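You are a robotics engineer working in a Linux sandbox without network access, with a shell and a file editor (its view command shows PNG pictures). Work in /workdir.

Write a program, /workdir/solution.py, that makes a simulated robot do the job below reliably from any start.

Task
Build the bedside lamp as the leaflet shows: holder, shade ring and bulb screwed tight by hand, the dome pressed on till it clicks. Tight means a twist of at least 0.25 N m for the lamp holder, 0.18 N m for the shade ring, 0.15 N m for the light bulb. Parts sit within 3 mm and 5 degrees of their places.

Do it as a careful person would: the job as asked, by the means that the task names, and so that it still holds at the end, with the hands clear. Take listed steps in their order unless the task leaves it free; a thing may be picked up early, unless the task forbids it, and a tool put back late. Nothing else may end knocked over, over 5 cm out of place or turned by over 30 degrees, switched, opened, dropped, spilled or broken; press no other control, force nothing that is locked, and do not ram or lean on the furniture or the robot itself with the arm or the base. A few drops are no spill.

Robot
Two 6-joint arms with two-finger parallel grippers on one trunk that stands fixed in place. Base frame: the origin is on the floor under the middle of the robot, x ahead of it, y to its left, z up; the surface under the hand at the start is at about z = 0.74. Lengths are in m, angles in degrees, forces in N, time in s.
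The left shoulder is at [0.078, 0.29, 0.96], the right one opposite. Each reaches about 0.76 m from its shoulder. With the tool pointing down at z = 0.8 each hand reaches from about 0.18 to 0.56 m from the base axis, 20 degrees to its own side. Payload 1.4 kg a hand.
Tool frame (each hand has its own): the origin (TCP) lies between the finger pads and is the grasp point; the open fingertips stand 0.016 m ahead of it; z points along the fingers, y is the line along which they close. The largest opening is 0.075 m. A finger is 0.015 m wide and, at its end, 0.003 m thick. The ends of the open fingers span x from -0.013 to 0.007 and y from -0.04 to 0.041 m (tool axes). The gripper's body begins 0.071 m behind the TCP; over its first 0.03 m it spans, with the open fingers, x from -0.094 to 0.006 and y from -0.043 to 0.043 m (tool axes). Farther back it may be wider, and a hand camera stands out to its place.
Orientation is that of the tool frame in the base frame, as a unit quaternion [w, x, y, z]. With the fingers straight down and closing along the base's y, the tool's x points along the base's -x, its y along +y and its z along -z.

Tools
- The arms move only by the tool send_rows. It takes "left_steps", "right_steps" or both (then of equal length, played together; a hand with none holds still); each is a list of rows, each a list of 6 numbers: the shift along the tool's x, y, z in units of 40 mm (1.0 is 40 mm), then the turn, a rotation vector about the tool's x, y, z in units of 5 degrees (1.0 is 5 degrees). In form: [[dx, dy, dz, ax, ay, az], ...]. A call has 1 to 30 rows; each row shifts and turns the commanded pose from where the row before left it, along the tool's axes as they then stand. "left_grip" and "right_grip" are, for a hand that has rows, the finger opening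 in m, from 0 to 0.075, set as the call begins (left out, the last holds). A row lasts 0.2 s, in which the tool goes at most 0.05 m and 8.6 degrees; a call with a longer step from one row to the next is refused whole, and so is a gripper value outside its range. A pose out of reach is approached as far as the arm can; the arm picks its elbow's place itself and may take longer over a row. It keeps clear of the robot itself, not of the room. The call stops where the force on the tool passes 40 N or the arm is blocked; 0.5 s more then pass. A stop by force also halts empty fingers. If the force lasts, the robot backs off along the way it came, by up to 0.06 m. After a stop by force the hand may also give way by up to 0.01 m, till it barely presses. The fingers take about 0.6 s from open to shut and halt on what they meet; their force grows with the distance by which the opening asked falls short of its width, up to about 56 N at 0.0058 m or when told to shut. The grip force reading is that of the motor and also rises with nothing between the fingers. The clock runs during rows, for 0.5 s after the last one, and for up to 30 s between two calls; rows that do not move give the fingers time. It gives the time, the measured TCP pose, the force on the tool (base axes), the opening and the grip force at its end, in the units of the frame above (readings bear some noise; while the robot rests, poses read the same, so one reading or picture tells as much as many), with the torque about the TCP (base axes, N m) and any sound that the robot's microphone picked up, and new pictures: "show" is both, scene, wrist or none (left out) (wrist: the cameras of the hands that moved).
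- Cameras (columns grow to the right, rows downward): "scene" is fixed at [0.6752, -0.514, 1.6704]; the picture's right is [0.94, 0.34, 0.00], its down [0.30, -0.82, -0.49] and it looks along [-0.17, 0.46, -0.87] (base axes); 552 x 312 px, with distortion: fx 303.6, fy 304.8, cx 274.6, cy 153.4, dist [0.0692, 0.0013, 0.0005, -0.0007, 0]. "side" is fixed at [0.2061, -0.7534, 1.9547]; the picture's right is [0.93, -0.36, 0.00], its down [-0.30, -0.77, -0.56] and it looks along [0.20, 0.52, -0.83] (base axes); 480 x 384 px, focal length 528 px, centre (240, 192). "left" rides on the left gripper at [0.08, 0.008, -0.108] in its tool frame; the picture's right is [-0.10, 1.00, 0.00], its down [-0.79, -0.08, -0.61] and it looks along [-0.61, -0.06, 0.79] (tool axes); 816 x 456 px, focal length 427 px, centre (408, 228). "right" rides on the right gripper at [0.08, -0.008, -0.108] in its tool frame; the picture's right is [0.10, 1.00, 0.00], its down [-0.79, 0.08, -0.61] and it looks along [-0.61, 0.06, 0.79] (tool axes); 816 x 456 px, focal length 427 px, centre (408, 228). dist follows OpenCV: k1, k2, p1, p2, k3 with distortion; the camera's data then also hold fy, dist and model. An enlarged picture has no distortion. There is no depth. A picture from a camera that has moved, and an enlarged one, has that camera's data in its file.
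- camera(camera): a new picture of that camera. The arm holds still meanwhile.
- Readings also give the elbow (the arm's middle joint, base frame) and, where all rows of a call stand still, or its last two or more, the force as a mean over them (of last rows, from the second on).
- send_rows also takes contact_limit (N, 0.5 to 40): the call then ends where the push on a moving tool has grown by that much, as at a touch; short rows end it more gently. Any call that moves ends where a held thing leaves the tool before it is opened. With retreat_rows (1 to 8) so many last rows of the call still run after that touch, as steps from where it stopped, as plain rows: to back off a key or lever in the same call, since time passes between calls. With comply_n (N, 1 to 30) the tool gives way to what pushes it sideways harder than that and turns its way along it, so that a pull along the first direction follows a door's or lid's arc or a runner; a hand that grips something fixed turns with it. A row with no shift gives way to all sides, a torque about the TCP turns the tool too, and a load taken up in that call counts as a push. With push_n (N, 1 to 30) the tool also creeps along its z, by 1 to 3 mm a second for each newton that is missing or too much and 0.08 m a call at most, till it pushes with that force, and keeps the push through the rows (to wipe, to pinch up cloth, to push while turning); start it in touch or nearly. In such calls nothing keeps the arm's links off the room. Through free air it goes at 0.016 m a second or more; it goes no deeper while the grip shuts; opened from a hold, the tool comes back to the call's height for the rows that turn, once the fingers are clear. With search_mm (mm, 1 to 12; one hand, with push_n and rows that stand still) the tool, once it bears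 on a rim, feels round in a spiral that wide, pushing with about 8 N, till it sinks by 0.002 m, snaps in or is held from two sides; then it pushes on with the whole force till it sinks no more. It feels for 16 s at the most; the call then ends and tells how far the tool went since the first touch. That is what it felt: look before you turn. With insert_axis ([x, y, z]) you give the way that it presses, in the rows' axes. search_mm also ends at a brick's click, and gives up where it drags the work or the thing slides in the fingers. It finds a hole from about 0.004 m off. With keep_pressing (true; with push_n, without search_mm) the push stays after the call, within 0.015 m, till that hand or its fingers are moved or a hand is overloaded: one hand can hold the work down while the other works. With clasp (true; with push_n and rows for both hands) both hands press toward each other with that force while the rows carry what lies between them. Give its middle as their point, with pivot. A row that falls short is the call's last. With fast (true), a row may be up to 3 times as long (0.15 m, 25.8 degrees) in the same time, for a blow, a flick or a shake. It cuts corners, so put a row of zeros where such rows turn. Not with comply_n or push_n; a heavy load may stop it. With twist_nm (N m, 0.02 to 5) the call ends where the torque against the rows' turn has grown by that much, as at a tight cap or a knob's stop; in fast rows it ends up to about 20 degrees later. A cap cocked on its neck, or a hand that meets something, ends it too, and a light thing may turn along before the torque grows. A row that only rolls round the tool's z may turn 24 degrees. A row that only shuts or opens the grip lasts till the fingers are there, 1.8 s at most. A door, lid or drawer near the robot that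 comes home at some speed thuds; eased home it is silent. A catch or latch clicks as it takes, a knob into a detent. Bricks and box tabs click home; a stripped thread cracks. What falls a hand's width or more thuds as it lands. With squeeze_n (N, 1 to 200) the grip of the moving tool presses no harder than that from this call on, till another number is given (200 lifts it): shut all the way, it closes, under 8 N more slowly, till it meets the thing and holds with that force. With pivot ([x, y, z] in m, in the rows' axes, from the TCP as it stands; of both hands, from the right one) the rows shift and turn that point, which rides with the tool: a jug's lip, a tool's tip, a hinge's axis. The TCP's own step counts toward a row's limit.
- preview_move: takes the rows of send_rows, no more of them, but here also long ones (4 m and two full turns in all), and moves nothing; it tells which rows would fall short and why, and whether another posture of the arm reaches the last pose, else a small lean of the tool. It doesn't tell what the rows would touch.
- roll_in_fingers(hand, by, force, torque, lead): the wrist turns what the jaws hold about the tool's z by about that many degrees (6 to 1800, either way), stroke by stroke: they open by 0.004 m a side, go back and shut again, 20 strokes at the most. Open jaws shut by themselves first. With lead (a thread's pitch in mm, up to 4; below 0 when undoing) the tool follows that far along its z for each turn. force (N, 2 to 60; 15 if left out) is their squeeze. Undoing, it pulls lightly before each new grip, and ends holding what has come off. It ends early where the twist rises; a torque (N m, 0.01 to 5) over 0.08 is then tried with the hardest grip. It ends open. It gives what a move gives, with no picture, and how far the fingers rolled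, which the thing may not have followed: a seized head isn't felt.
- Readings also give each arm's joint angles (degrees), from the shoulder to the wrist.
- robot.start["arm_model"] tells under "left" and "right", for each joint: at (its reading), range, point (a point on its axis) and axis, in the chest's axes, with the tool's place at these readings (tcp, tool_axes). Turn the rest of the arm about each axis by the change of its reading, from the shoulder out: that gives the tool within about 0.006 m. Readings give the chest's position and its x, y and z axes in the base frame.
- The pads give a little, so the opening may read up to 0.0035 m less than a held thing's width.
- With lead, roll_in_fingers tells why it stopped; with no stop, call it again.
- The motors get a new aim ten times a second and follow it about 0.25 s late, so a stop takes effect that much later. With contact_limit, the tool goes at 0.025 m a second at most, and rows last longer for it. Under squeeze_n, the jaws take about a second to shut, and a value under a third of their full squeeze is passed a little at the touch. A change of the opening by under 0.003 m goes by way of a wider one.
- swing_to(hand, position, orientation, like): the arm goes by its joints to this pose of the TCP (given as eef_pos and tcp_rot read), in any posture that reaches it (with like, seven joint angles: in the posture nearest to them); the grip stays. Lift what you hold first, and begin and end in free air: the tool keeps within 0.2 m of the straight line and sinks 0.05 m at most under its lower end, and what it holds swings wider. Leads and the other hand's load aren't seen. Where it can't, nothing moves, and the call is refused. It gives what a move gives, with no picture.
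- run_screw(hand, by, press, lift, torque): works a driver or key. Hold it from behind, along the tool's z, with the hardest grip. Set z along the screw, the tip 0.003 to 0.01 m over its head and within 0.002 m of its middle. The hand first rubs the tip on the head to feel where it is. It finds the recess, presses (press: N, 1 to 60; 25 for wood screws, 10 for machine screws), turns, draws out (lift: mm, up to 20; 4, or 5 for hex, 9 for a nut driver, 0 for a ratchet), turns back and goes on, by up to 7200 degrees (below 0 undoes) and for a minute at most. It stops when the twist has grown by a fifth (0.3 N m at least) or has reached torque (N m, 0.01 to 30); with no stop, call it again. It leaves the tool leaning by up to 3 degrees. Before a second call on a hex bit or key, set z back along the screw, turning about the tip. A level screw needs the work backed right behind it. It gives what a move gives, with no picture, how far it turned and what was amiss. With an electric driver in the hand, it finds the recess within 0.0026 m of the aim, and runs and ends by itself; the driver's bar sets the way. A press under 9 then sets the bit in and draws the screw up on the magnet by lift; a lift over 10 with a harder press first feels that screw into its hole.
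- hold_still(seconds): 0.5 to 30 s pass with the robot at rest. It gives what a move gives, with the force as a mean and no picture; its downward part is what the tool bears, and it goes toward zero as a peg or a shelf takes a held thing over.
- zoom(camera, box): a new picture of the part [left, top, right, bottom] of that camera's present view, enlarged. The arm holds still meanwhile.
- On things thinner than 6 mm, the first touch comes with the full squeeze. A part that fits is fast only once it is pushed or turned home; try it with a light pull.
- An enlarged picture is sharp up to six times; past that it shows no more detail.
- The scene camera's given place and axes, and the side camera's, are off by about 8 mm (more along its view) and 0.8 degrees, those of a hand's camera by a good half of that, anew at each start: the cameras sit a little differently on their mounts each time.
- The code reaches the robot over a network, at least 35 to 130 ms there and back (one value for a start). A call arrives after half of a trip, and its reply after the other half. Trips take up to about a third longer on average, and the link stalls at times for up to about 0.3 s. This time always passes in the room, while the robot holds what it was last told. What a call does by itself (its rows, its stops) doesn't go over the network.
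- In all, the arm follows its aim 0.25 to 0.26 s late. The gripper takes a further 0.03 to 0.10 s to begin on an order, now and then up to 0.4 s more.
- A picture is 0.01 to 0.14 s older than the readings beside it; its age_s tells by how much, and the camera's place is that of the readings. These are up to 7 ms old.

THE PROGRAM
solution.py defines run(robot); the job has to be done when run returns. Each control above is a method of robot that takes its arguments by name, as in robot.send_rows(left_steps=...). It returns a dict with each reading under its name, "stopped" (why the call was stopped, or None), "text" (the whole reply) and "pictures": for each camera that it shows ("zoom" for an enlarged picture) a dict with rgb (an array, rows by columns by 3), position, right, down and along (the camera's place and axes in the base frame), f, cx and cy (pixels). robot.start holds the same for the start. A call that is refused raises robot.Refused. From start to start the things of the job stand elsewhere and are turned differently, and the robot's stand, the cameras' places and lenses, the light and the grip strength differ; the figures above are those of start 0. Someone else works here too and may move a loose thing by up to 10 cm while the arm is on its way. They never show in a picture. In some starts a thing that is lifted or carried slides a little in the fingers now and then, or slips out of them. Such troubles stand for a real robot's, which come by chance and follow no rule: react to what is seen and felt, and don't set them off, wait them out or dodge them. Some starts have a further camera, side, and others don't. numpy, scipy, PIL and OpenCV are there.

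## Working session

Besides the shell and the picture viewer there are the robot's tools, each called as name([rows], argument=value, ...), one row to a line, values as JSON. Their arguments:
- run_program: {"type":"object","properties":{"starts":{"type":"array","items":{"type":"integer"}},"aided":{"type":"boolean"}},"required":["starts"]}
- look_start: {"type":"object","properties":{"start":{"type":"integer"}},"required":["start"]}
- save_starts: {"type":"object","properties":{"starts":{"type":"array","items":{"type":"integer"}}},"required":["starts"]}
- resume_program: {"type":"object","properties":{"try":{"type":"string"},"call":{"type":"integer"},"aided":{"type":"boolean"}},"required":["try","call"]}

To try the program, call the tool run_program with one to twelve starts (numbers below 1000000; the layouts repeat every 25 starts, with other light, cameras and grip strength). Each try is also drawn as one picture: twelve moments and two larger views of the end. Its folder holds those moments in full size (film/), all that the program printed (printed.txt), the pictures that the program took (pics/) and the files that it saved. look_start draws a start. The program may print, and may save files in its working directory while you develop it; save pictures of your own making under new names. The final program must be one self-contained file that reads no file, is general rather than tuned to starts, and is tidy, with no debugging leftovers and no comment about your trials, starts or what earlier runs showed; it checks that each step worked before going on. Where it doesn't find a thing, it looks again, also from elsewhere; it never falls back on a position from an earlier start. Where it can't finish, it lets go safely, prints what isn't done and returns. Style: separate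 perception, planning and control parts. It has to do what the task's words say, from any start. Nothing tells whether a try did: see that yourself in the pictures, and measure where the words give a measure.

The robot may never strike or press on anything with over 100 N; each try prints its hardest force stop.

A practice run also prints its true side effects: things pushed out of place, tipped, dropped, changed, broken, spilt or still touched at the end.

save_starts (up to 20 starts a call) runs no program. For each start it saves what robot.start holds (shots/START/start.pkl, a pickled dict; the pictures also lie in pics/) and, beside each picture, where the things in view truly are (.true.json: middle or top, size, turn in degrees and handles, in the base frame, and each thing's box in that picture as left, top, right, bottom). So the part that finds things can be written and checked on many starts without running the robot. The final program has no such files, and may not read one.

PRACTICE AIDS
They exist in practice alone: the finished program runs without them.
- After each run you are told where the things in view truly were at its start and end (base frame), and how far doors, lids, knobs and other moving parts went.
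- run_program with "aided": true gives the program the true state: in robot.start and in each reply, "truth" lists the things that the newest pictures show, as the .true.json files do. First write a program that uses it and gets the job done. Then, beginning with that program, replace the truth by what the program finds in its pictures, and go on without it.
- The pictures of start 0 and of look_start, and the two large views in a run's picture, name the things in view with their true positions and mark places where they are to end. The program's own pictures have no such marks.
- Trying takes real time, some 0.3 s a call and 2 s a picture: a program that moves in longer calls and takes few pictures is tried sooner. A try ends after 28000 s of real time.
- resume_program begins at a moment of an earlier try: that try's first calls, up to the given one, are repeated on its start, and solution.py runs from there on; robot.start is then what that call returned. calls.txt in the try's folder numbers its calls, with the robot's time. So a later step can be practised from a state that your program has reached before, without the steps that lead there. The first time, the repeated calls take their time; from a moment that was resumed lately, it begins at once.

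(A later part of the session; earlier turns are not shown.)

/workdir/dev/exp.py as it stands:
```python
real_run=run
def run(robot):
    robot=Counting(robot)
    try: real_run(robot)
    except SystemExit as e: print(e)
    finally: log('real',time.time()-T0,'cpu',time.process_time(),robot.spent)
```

```bash
cd /workdir && cat /tmp/m1.txt | tail -20; wc -l src/*.py; cat build.sh; ls runs | tail -15
```

```text
start 7 []
    DRAG left [590.   2. 740.] [500. -78. 740.] 9
    DRAG right [499.1 -79.4 740. ] [409.1 -19.4 740. ] 9
    cov: L44 w28/10 col: L30 w33/9 sle: L30 w28/9 bea: L30 w33/10 col: L30 w33/10 spa: R30 w33/10 hol: R30 w28/8 r156 r174 r66 sha: R29 w39/10 rin: R30 w33/8 r144 r174 r66 bul: L30 w33/10 l114 r156 r66 dom: R40 w24/10 | R [47.2 44.8] cpu 37 rows 3621
start 8 []
    DRAG right [ 640. -125.  740.] [430. -35. 740.] 17
    cov: L44 w28/10 col: R30 w33/10 sle: R30 w33/10 bea: L30 w33/10 col: L40 w33/10 spa: L30 w33/10 hol: R30 w28/7 r162 r174 r66 sha: R29 w39/10 rin: R30 w39/8 r144 r174 r66 bul: R30 w33/9 r126 r150 r66 dom: R40 w24/10 | R [49.8 45.5] cpu 34 rows 3454
start 9 []
    DRAG right [ 570. -153.  740.] [ 480. -173.  740.] 6
    cov: L44 w28/10 col: R30 w33/10 sle: L46 w33/10 bea: R40 w33/10 col: R30 w33/10 spa: R30 w33/10 hol: R30 w28/7 r162 r180 r66 sha: R29 w45/10 rin: R30 w45/9 r150 r216 r66 bul: R30 w33/9 r126 r162 r66 dom: R40 w28/10 | R [63.2 43.9] cpu 29 rows 3521
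start 10 []
    DRAG right [ 516. -117.  740.] [436. -57. 740.] 7
    cov: L44 w28/10 col: L30 w33/10 sle: L30 w33/10 bea: L46 w33/10 col: L30 w33/10 spa: L46 w33/10 hol: R30 w28/7 r156 r174 r66 sha: R29 w39/10 rin: R30 w39/8 r144 r180 r66 bul: R30 w33/9 r120 r156 r66 dom: R40 w24/10 | R [51.7 44.8] cpu 27 rows 3278
start 11 []
    DRAG left [706.  -9. 740.] [596. -39. 740.] 8
    DRAG right [595.2 -40.7 740. ] [455.2 -80.7 740. ] 14
    cov: L50 w33/10 col: L46 w33/10 sle: R30 L30 w33/10 bea: L30 w33/10 col: L30 w33/10 spa: R30 w33/10 hol: R30 w28/8 r162 r174 r66 sha: R41 w39/10 rin: R20 w45/9 r138 r216 r66 bul: R30 w33/8 r126 r150 r66 dom: R40 w24/10 | R [54.8 45.2] cpu 31 rows 3652
start 12 []
    DRAG right [ 501. -183.  740.] [ 441. -123.  740.] 7
    DRAG right [ 440.8 -121.8  740. ] [430.8 -61.8 740. ] 6
   385 src/a_head.py
   533 src/b_see.py
   334 src/c_plan.py
   256 src/d_move.py
   697 src/e_job.py
  2205 total
#!/bin/bash
cd /workdir
if [ "$1" = final ]; then cat src/*.py | grep -v "#dev$" > solution.py; else cat src/*.py dev/harness.py ${@:-dev/exp.py} > solution.py; fi
python -c "exec(open('/workdir/solution.py').read())"
041_start6
041_start8
041_start9
042_start11
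042_start12
042_start14
042_start15
042_start16
042_start17
042_start20
042_start21
042_start24
042_start4
042_start7
042_start9
```

```bash
cd /workdir && cat src/a_head.py src/b_see.py | head -520
```

```text
"""Builds the bedside lamp with two arms.

The file has four parts: geometry, perception, planning and control, followed by the job itself.
Lengths are in metres and angles in radians unless a name or a comment says otherwise.
"""
from functools import partial

import cv2
import numpy as np
from scipy.sparse import coo_matrix
from scipy.sparse.csgraph import dijkstra
from scipy.spatial import ConvexHull, cKDTree
from scipy.spatial.transform import Rotation

MM = 0.001
DEG = np.pi / 180
TABLE = 0.74
UP = np.array([0.0, 0.0, 1.0])
SIDES = ("left", "right")


class Trouble(Exception):
    """A step did not work out."""


# ======================================================================================
# Geometry
# ======================================================================================

def turn(vector):
    """Rotation matrix (or matrices) of a rotation vector."""
    vector = np.asarray(vector, float)
    return Rotation.from_rotvec(vector.reshape(-1, 3)).as_matrix().reshape(vector.shape[:-1] + (3, 3))


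def turn_vector(matrix):
    """Rotation vector(s) of a rotation matrix."""
    return Rotation.from_matrix(matrix.reshape(-1, 3, 3)).as_rotvec().reshape(matrix.shape[:-2] + (3,))


def unit(vector):
    return vector / np.maximum(np.linalg.norm(vector, axis=-1, keepdims=True), 1e-12)


def length(vector):
    return np.linalg.norm(vector, axis=-1)


def apply(matrix, vector):
    return (matrix @ np.asarray(vector)[..., None])[..., 0]


def inverse(matrix):
    return np.swapaxes(matrix, -1, -2)


def turn_onto(source, target):
    """The shortest rotation that takes one direction onto another."""
    axis = np.cross(source, target)
    return turn(unit(axis) * np.arctan2(length(axis), source @ target))


def angle_between(first, second):
    return np.arccos(np.clip(unit(first) @ unit(second), -1, 1))


def wrap(angle):
    return (angle + np.pi) % (2 * np.pi) - np.pi


def heading(angle):
    return np.array([np.cos(angle), np.sin(angle), 0.0])


def bearing(vector):
    return np.arctan2(vector[..., 1], vector[..., 0])


def grid(xs, ys, zs):
    return np.stack(np.meshgrid(xs, ys, zs), -1).reshape(-1, 3)


def tool_axes(yaw, pitch=0.0):
    """Tool pointing down, then pitched away from its camera's side, then yawed."""
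    return turn(np.multiply.outer(yaw, UP)) @ turn(np.multiply.outer(pitch, [0, -1, 0])) @ np.diag([-1.0, 1, -1])


class Chain:
    """Kinematics of one arm. Every method takes one posture or an array of them."""

    JOINTS = [0, 1, 3, 4, 5, 6]

    def __init__(self, model, chest_position, chest_axes):
        chest = np.array(chest_axes, float)
        self.points = np.array(model["point"])[self.JOINTS] @ chest + chest_position
        self.axes = unit(np.array(model["axis"])[self.JOINTS] @ chest)
        self.rest = np.array(model["at"])[self.JOINTS] * DEG
        self.limits = np.array(model["range"])[self.JOINTS].T * DEG
        self.tcp = np.array(model["tcp"]) @ chest + chest_position
        self.tool = turn(turn_vector((np.array(model["tool_axes"]) @ chest).T))
        self.cross = np.cross(np.eye(3), self.axes[:, None])

    def frames(self, joints):
        """The tool's position and axes, and each joint's point and axis."""
        angle = (joints - self.rest)[..., None, None]
        own = np.eye(3) + np.sin(angle) * self.cross + (1 - np.cos(angle)) * (self.cross @ self.cross)
        shape = joints.shape[:-1]
        rotation, point = np.broadcast_to(np.eye(3), shape + (3, 3)), np.broadcast_to(self.points[0], shape + (3,))
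        points, axes = [], []
        for k, link in enumerate(np.diff(np.vstack([self.points, self.tcp]), axis=0)):
            points.append(point)
            axes.append(rotation @ self.axes[k])
            rotation = rotation @ own[..., k, :, :]
            point = point + rotation @ link
        return point, rotation @ self.tool, np.stack(points, -2), np.stack(axes, -2)

    def pose(self, joints):
        return self.frames(joints)[:2]

    def mismatch(self, joints, position, rotation):
        """The step from the tool's pose to the given one, and the arm's Jacobian."""
        tcp, tool, points, axes = self.frames(joints)
        step = np.concatenate([position - tcp, turn_vector(rotation @ inverse(tool))], -1)
        return step, inverse(np.concatenate([np.cross(axes, tcp[..., None, :] - points), axes], -1))

    def solve(self, position, rotation, seed=None):
        """Joint angles for a pose, elbow up, and whether they reach it."""
        if seed is None:
            seed = np.broadcast_to(np.array([0, 30, 80, 45, 90, 0]) * DEG, np.shape(position)[:-1] + (6,)).copy()
            way, handed = bearing(position - self.points[0]), np.sign(self.axes[0, 2])
            seed[..., 0] = handed * way
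            seed[..., 5] = handed * wrap(way - bearing(np.cross(rotation[..., 1], UP)))
        joints = np.broadcast_to(seed, np.shape(position)[:-1] + (6,))
        for _ in range(30):
            step, jacobian = self.mismatch(joints, position, rotation)
            if np.abs(step).max() < 2e-5:
                break
            change = np.linalg.solve(inverse(jacobian) @ jacobian + 1e-5 * np.eye(6), inverse(jacobian) @ step[..., None])[..., 0]
            change *= np.minimum(1, 0.4 / np.maximum(np.abs(change).max(-1, keepdims=True), 1e-12))
            joints = np.clip(joints + change, self.limits[0] - 8 * DEG, self.limits[1] + 8 * DEG)
        return joints, np.abs(step).max(-1) < 2e-4

    def measured(self, reply, side):
        """Joint angles of a reply, sharpened with its finer reading of the tool's position."""
        joints = np.array(reply[side + "_joint angles"])[self.JOINTS] * DEG
        w, x, y, z = reply[side + "_tcp_rot"]
        step, jacobian = self.mismatch(joints, np.array(reply[side + "_eef_pos"]), Rotation.from_quat([x, y, z, w]).as_matrix())
        weighted = jacobian.T / np.repeat([0.1 * MM, 0.05 * DEG], 3) ** 2
        return joints + np.linalg.solve(weighted @ jacobian + np.eye(6) / (0.03 * DEG) ** 2, weighted @ step)


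def arc(r, z, wide, high, first, last):
    angles = np.linspace(first, last, 14) * DEG
    return list(zip(r + wide * np.cos(angles), z + high * np.sin(angles)))


class Shape:
    """A solid of revolution, given by its section as (radius, height) corners in millimetres."""

    GRAIN = 0.25 * MM

    def __init__(self, corners, colour):
        section = np.array(corners, float) * MM
        self.colour = colour
        self.radius, self.height = section.max(0)
        sides = np.roll(section, -1, 0) - section
        normals = unit(sides[:, ::-1] * [1, -1])
        before = np.roll(normals, 1, 0)
        sharp = (normals * before).sum(1) < np.cos(25 * DEG)
        first = np.where(sharp[:, None], normals, unit(normals + before))
        last = np.where(np.roll(sharp, -1)[:, None], normals, np.roll(first, -1, 0))
        skin = []
        for k in np.flatnonzero(section[:, 0] + np.roll(section[:, 0], -1) > 0):
            t = np.linspace(0, 1, int(40 * length(sides[k]) / max(self.radius, self.height)) + 2)[:, None]
            skin.append(np.hstack([section[k] + t * sides[k], first[k] + t * (last[k] - first[k])]))
        self.skin = np.vstack(skin)
        self.creases = section[sharp & (section[:, 0] > MM)]
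        filled = np.zeros((int(self.height / self.GRAIN) + 9, int(self.radius / self.GRAIN) + 9), np.uint8)
        cv2.fillPoly(filled, [np.round((section / self.GRAIN + [0, 4]) * 16).astype(np.int32)], 1, shift=4)
        self.solid = cv2.erode(filled, np.ones((3, 3), np.uint8)) > 0
        self.cloud = self._spread(self.skin[:, :2], 6 * MM)
        self.section = section

    @staticmethod
    def _spread(section, spacing):
        """Points over the surface, about a spacing apart."""
        kept = [section[0]]
        for point in section:
            if length(point - kept[-1]) > 0.8 * spacing:
                kept.append(point)
        rings = []
        for r, z in kept:
            angles = np.linspace(0, 2 * np.pi, int(np.clip(2 * np.pi * r / spacing, 6, 28)), endpoint=False) + z * 300
            rings.append(np.stack([r * np.cos(angles), r * np.sin(angles), np.full_like(angles, z)], 1))
        return np.vstack(rings)

    def hides(self, points, eye):
        """Which points the solid hides from the eye (all in the solid's own frame)."""
        rays = unit(eye - points)
        middle = UP * self.height / 2 - points
        nearest = (middle * rays).sum(1)
        half = np.sqrt(np.maximum(self.radius ** 2 + self.height ** 2 / 4 - (middle ** 2).sum(1) + nearest ** 2, 0))
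        near = (half > 0) & (nearest + half > 0)
        start = np.maximum(nearest - half, 0.4 * MM)[near, None]
        steps = start + np.maximum((nearest + half)[near, None] - start, 0) * np.linspace(0, 1, 70) ** 1.5
        along = points[near, None] + steps[..., None] * rays[near, None]
        row = np.clip(along[..., 2] / self.GRAIN + 4.5, 0, self.solid.shape[0] - 1).astype(int)
        column = np.clip(np.hypot(along[..., 0], along[..., 1]) / self.GRAIN + 0.5, 0, self.solid.shape[1] - 1).astype(int)
        hidden = np.zeros(len(points), bool)
        hidden[near] = self.solid[row, column].any(1)
        return hidden

    def edges(self, eye, count=72):
        """Visible points of the contour and the creases, with their normals across the sight line."""
        facing = bearing(eye)
        angles = facing + (np.arange(count) + 0.5) * 2 * np.pi / count
        r, z, nr, nz = self.skin.T
        level, sweep = nr * r + nz * (z - eye[2]), nr * np.hypot(eye[0], eye[1])
        grazing = level[:, None] - sweep[:, None] * np.cos(angles - facing)
        i, j = np.nonzero(grazing[:-1] * grazing[1:] < 0)
        share = (grazing[i, j] / (grazing[i, j] - grazing[i + 1, j]))[:, None]
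        flank = np.abs(level) < np.abs(sweep)
        aside = np.arccos(level[flank] / sweep[flank])
        skin = np.vstack([self.skin[i] * (1 - share) + self.skin[i + 1] * share, self.skin[flank], self.skin[flank]])
        around = np.concatenate([angles[j], facing + aside, facing - aside])
        outward = np.stack([np.cos(around), np.sin(around), 0 * around], 1)
        points, normals = [outward * skin[:, :1] + UP * skin[:, 1:2]], [outward * skin[:, 2:3] + UP * skin[:, 3:]]
        outward = np.stack([np.cos(angles), np.sin(angles), 0 * angles], 1)
        for r, z in self.creases:
            points.append(outward * r + UP * z)
            normals.append(np.cross(np.cross(UP, outward), points[-1] - eye))
        points, normals = np.vstack(points), np.vstack(normals)
        seen = ~self.hides(points, eye)
        return points[seen], normals[seen]

    def distance(self, points):
        """Distance from the cylinder that encloses the solid."""
        return np.maximum(length(points[..., :2]) - self.radius, np.abs(points[..., 2] - self.height / 2) - self.height / 2)


SHAPES = {
    "foot": Shape([(0, 0), (57.5, 0), (57.5, 15), (56, 16.5), (4.75, 16.5), (4.75, 140.5), (3.3, 142), (0, 142)], "grey"),
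    "cover": Shape([(60, 0), (62.3, 0), (62.3, 16), (59.3, 19), (16, 20), (13, 23), (13, 34), (5.3, 34), (5.3, 17), (60, 17)], "dark"),
    "collar": Shape([(5.4, 0), (13, 0), (15, 2), (15, 9), (13, 11.1), (5.4, 11.1)], "brass"),
    "sleeve": Shape([(5.4, 0), (11.8, 0), (11.8, 39.7), (11.3, 40), (5.4, 40)], "wood"),
    "bead": Shape([(5.4, 0)] + arc(8, 12, 11.8, 12, -90, 90) + [(5.4, 24)], "green"),
    "spacer": Shape([(5.4, 0), (21, 0), (22, 1), (22, 9), (21, 10.1), (5.4, 10.1)], "dark"),
    "holder": Shape([(0, 0), (23, 0), (23, 15.1), (18.3, 15.1), (18.5, 41.2), (17, 43.6), (14.8, 43.6), (14.8, 17), (0, 17)], "dark"),
    "shade": Shape([(19.4, 0), (52, 0), (55.2, 3.1), (70, 40), (66.9, 40), (51.9, 3), (19.4, 3)], "cream"),
    "ring": Shape([(19.1, 0), (24.6, 0), (24.6, 16), (19.1, 16)], "pale"),
    "bulb": Shape([(0, 0), (6, 0), (12.8, 6.2), (12.9, 20.5), (13.5, 21.5), (14.2, 27), (15.5, 32.2), (17.8, 38)] + arc(0, 53.7, 22.5, 22.5, -27, 90), "pale"),
    "dome": Shape([(0, 0), (62.3, 0), (66, 7)] + arc(0, 7, 70, 52.2, 0, 80) + [(11.8, 60.1), (7.8, 62.1), (7.8, 75), (6.8, 76), (0, 76)], "pale"),
    "stand": Shape([(0, 0), (26.9, 0), (26.9, 23.2), (13.6, 23.2), (13.6, 5), (0, 5)], "wood"),
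}


class Thing:
    """A shape at a place: the middle of its underside, and its axis."""

    def __init__(self, name, position, axis=UP):
        self.name, self.shape = name, SHAPES[name]
        self.position, self.axis = np.array(position, float), np.array(axis, float)

    @property
    def axes(self):
        return turn_onto(UP, self.axis)

    @property
    def middle(self):
        return self.at(self.shape.height / 2)

    @property
    def cloud(self):
        return self.shape.cloud @ self.axes.T + self.position

    def at(self, height):
        return self.position + self.axis * height

    def moved(self, position, axis=None):
        return Thing(self.name, position, self.axis if axis is None else axis)

    def shifted(self, shift):
        return self.moved(self.position + shift)

    def carried(self, position, rotation):
        """This thing, given in a tool's frame, as it lies in the room."""
        return self.moved(position + rotation @ self.position, rotation @ self.axis)

    def within(self, position, rotation):
        """This thing as it lies in a tool's frame."""
        return self.moved((self.position - position) @ rotation, self.axis @ rotation)

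    def hides(self, points, eye):
        axes = self.axes
        return self.shape.hides((points - self.position) @ axes, (eye - self.position) @ axes)


# Parts that can lie on their side, with the tilt at which they do (degrees), and those that are the same either way up.
LYING = {"collar": 90, "sleeve": 90, "bead": 90, "spacer": 90, "holder": 99, "ring": 90, "bulb": 78.5}
REVERSIBLE = ("collar", "sleeve", "bead", "spacer", "ring")


def on_table(name, axis=UP):
    """A thing that rests on the table with that axis, its middle over the origin."""
    shape = SHAPES[name]
    lowest = (shape.section @ [-length(axis[:2]), axis[2]]).min()
    return Thing(name, UP * (TABLE - lowest) - axis * [1, 1, 0] * shape.height / 2, axis)


def lying_poses(name):
    yaws = np.arange(0, 180 if name in REVERSIBLE else 360, 15) * DEG if name in LYING else ()
    return [on_table(name, heading(yaw) * np.sin(LYING[name] * DEG) + UP * np.cos(LYING[name] * DEG)) for yaw in yaws]


class Block:
    """A convex piece of the gripper, in the tool's frame."""

    def __init__(self, corners):
        self.corners = np.array(corners, float) * MM
        planes = ConvexHull(self.corners).equations
        self.planes = planes[np.unique(planes.round(5), axis=0, return_index=True)[1]]

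    @staticmethod
    def box(xs, ys, zs):
        return Block([(x, y, z) for x in xs for y in ys for z in zs])

    def distance(self, points):
        return (points @ self.planes[:, :3].T + self.planes[:, 3]).max(-1)

    def hides(self, points, eye, grow):
        start = self.planes[:, :3] @ eye + self.planes[:, 3] - grow
        rate = (points - eye) @ self.planes[:, :3].T
        crossing = -start / np.where(np.abs(rate) < 1e-12, 1e-12, rate)
        return np.maximum(np.where(rate < 0, crossing, 0).max(1), 0) < np.minimum(np.where(rate >= 0, crossing, 1).min(1), 1)


# A finger's y is counted outward from its pad.
FINGER = [Block([(6, 0, 16), (-5.5, 0, 16), (6, 2.8, 16), (-5.5, 2.8, 16), (6, 0, -11), (6, 7.5, -11), (-28, 0, -11), (-28, 5, -11)]),
          Block([(6, 0, -11), (6, 7.5, -11), (-28, 0, -11), (-28, 5, -11), (7, 0, -71), (7, 28, -71), (7, 26, -56), (-90, 0, -71), (-90, 10, -71)])]
PALM = Block.box((-94, 7), (-46, 46), (-105, -71))
RACKS = Block.box((-94, 9), (-70, 70), (-105, -58))
WRIST = Block.box((-84, -4), (-40, 40), (-180, -105))
CAMERA = Block([(x, y, z) for x, z in ((0, -103), (98, -94), (112, -113), (78, -140), (0, -132)) for y in (-27, 27)])
FINGER_OUTLINE = np.array([(6.18, 25.88, -55.72), (5.92, 7.53, -11.09), (5.79, 2.69, 16.49), (5.71, 0, 15.49), (4.41, 0, 16.12),
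                           (-5.16, 0, 16.02), (-17.02, 0, 3.01), (-25.95, 0, -10.23), (-41.46, 0, -33.17)]) * MM
OPEN = 75 * MM


def from_pad(points, opening):
    """Tool-frame points as the nearer finger has them."""
    return np.stack([points[..., 0], np.abs(points[..., 1]) - opening / 2, points[..., 2]], -1)


class Gripper:
    """A hand at a pose, as something that stands in a camera's way."""

    def __init__(self, pose, opening, grow, blocks=(RACKS, WRIST, CAMERA)):
        self.pose, self.opening, self.grow, self.blocks = pose, opening, grow, blocks

    def hides(self, points, eye):
        tcp, tool = self.pose
        points, eye, pad = (points - tcp) @ tool, (eye - tcp) @ tool, np.array([0, self.opening / 2, 0])
        return np.any([block.hides(points, eye, self.grow) for block in self.blocks] +
                      [block.hides(points * flip - pad, eye * flip - pad, self.grow)
                       for block in FINGER for flip in ([1, 1, 1], [1, -1, 1])], 0)


def arm_balls(points):
    """Middles of balls, 45 mm in radius, that cover an arm from its base to its wrist, given its joints' points."""
    share = np.linspace(0, 1, 6)[:, None]
    links = [points[..., k, None, :] * (1 - share) + points[..., k + 1, None, :] * share for k in (1, 2, 3)]
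    return np.concatenate([points[..., :1, :]] + links + [points[..., 5:, :]], -2)


class Limb:
    """An arm, as something that stands in a camera's way."""

    def __init__(self, frames):
        tcp, tool, points, _ = frames
        self.balls = np.vstack([arm_balls(points), tcp + np.array([(-0.04, 0, -0.12), (-0.04, 0, -0.07), (0, 0, -0.02)]) @ tool.T])

    def hides(self, points, eye):
        rays, balls = points - eye, self.balls - eye
        along = np.clip(unit(rays) @ balls.T, 0, length(rays)[:, None])
        return (length(balls) ** 2 - along ** 2 < 0.045 ** 2).any(1)


# ======================================================================================
# Perception
# ======================================================================================

class Rig:
    """An arm and its hand camera, with the errors that have been learnt about them.

    A posture is a pair of rows: the joint readings, and how far each joint's play is taken up (-1 to 1).
    The errors are the joints' offsets, play and flex under gravity, and a shift and a turn each of the base and the camera's mount.
    """

    OFFSETS, PLAY, FLEX, BASE, MOUNT = (slice(first, first + 6) for first in range(0, 30, 6))

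    def __init__(self, start, side):
        self.side = side
        self.chain = Chain(start["arm_model"][side], start["chest position"], start["chest axes"])
        tcp, tool = self.chain.pose(self.chain.measured(start, side))
        picture = start["pictures"][side]
        self.eye = (picture["position"] - tcp) @ tool
        self.eye_axes = tool.T @ picture_axes(picture)
        units = np.array([DEG] * 18 + [MM] * 3 + [DEG] * 3 + [MM] * 3 + [DEG] * 3)
        self.expected = units * np.ravel([(0, 0.3, 0, 0, 0, 0), (-0.18, -0.09, -0.02, -0.05, -0.08, -0.08), (0, 1.2, 0.2, 3.3, 4.7, 0),
                                          (0, 0, -2, 0, -0.9, 0), (0, 0, 0, 0, 0, 0)])
        self.spread = units * np.ravel([(0.5, 0.4, 0.4, 4, 4, 4), (0.02,) * 6, (0.01, 0.3, 0.5, 1, 1.3, 0.01),
                                        (15, 8, 5, 0.25, 0.4, 0.01), (4, 4, 4, 0.4, 0.4, 0.4)])
        self.errors = self.expected.copy()

    @property
    def base(self):
        return self.chain.points[0] + self.errors[self.BASE][:3]

    def bend(self, links, errors):
        """How far the hand's weight bends each joint."""
        tcp, _, points, axes = self.chain.frames(links)
        return (np.cross(UP, (points[..., 5:, :] + tcp[..., None, :]) / 2 - points) * axes).sum(-1) * errors[self.FLEX]

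    def frames(self, joints, errors=None):
        """Like Chain.frames, for joint readings, in the room."""
        errors = self.errors if errors is None else errors
        links, lean = joints + errors[self.OFFSETS], turn(errors[self.BASE][3:])
        tcp, tool, points, axes = self.chain.frames(links + self.bend(links, errors))
        shift = self.chain.points[0] + errors[self.BASE][:3] - lean @ self.chain.points[0]
        return tcp @ lean.T + shift, lean @ tool, points @ lean.T + shift, axes @ lean.T

    def tool(self, posture, errors=None):
        errors = self.errors if errors is None else errors
        return self.frames(posture[..., 0, :] + posture[..., 1, :] * errors[self.PLAY], errors)[:2]

    def camera(self, posture, errors=None):
        errors = self.errors if errors is None else errors
        position, rotation = self.tool(posture, errors)
        rotation = rotation @ turn(errors[self.MOUNT][3:])
        return position + rotation @ (self.eye + errors[self.MOUNT][:3]), rotation @ self.eye_axes

    def solve(self, position, rotation, seed=None):
        """Joint readings that put the tool at a pose, and their least distance from a joint limit (below 0: out of reach)."""
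        offsets, lean = self.errors[self.OFFSETS], turn(self.errors[self.BASE][3:])
        links, reached = self.chain.solve((position - self.base) @ lean + self.chain.points[0], lean.T @ rotation, None if seed is None else seed + offsets)
        joints = links - self.bend(links, self.errors) - offsets
        room = np.minimum(joints - self.chain.limits[0], self.chain.limits[1] - joints).min(-1)
        return joints, np.where(reached, room, -1.0)


def picture_axes(picture):
    return turn(turn_vector(np.stack([picture["right"], picture["down"], picture["along"]], 1)))


def sample(image, pixels):
    pixels = pixels.astype(np.float32)
    return cv2.remap(image, pixels[..., 0], pixels[..., 1], cv2.INTER_LINEAR, borderMode=cv2.BORDER_REPLICATE)


class View:
    """A picture with its camera. A hand camera's view also knows the arm's posture and the fingers' opening."""

    def __init__(self, picture, rig=None, posture=None, opening=None):
        self.rgb, self.focal = picture["rgb"], picture["f"]
        self.centre = np.array([picture["cx"], picture["cy"]]) - 0.5
        if "dist" in picture:
            lens = np.array([[self.focal, 0, self.centre[0]], [0, picture["fy"], self.centre[1]], [0, 0, 1]])
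            ideal = np.array([[self.focal, 0, self.centre[0]], [0, self.focal, self.centre[1]], [0, 0, 1]])
            self.rgb = cv2.undistort(self.rgb, lens, np.array(picture["dist"]), None, ideal)
        self.image = cv2.GaussianBlur(self.rgb.astype(np.float32), (0, 0), 0.7) + 12
        self.size = np.array(self.rgb.shape[1::-1])
        self.position, self.axes = np.array(picture["position"], float), picture_axes(picture)
        self.rig, self.posture, self.opening, self.blinds = rig, posture, opening, []
        self.refresh()

    def refresh(self):
        """Takes over the rig's latest calibration."""
        if self.rig:
            self.position, self.axes = self.rig.camera(self.posture)
            self.tool = self.rig.tool(self.posture)
            self.blinds = [Gripper(self.tool, self.opening, 0.8 * MM, [RACKS])]

    def local(self, points):
        return (points - self.position) @ self.axes

    def project(self, points):
        local = self.local(points)
        return local[..., :2] / np.maximum(local[..., 2:], 1e-3) * self.focal + self.centre

    def shows(self, points, others=()):
        """Which points lie in the picture and behind neither the fingers nor the other things."""
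        pixels = self.project(points)
        seen = (pixels > 2).all(1) & (pixels < self.size - 3).all(1) & (self.local(points)[:, 2] > 0.02)
        for other in [*self.blinds, *others]:
            if seen.any():
                seen[seen] = ~other.hides(points[seen], self.position)
        return seen

    def across(self, normals):
        return unit((normals @ self.axes)[:, :2])

    def outline(self, thing, others=(), spacing=3.0):
        """Points on the edges that a thing would show, and the edges' normals in the picture."""
        axes = thing.axes
        points, normals = thing.shape.edges((self.position - thing.position) @ axes)
        points, normals = points @ axes.T + thing.position, normals @ axes.T
        kept = np.unique((self.project(points) // spacing) @ [1, 5000], return_index=True)[1]
        kept = kept[self.shows(points[kept], others)]
        return points[kept], self.across(normals[kept])

    def leverage(self, points, normals):
        """How far each edge moves in the picture, along its normal, for a shift of its point."""
        local = self.local(points)
        slope = -(normals * local[:, :2]).sum(1, keepdims=True) / local[:, 2:]
        return np.hstack([normals, slope]) * self.focal / local[:, 2:] @ self.axes.T

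    def contrast(self, points, normals, reach):
        """Slope of the picture, and its brightness, at each whole pixel from -reach to reach along the normals."""
        line = self.project(points)[:, None] + np.arange(-reach - 1, reach + 2)[:, None] * normals[:, None]
        total = sum(sample(self.image, line + aside * normals[:, None, ::-1] * [-1, 1]) for aside in (-1, 0, 1))
```

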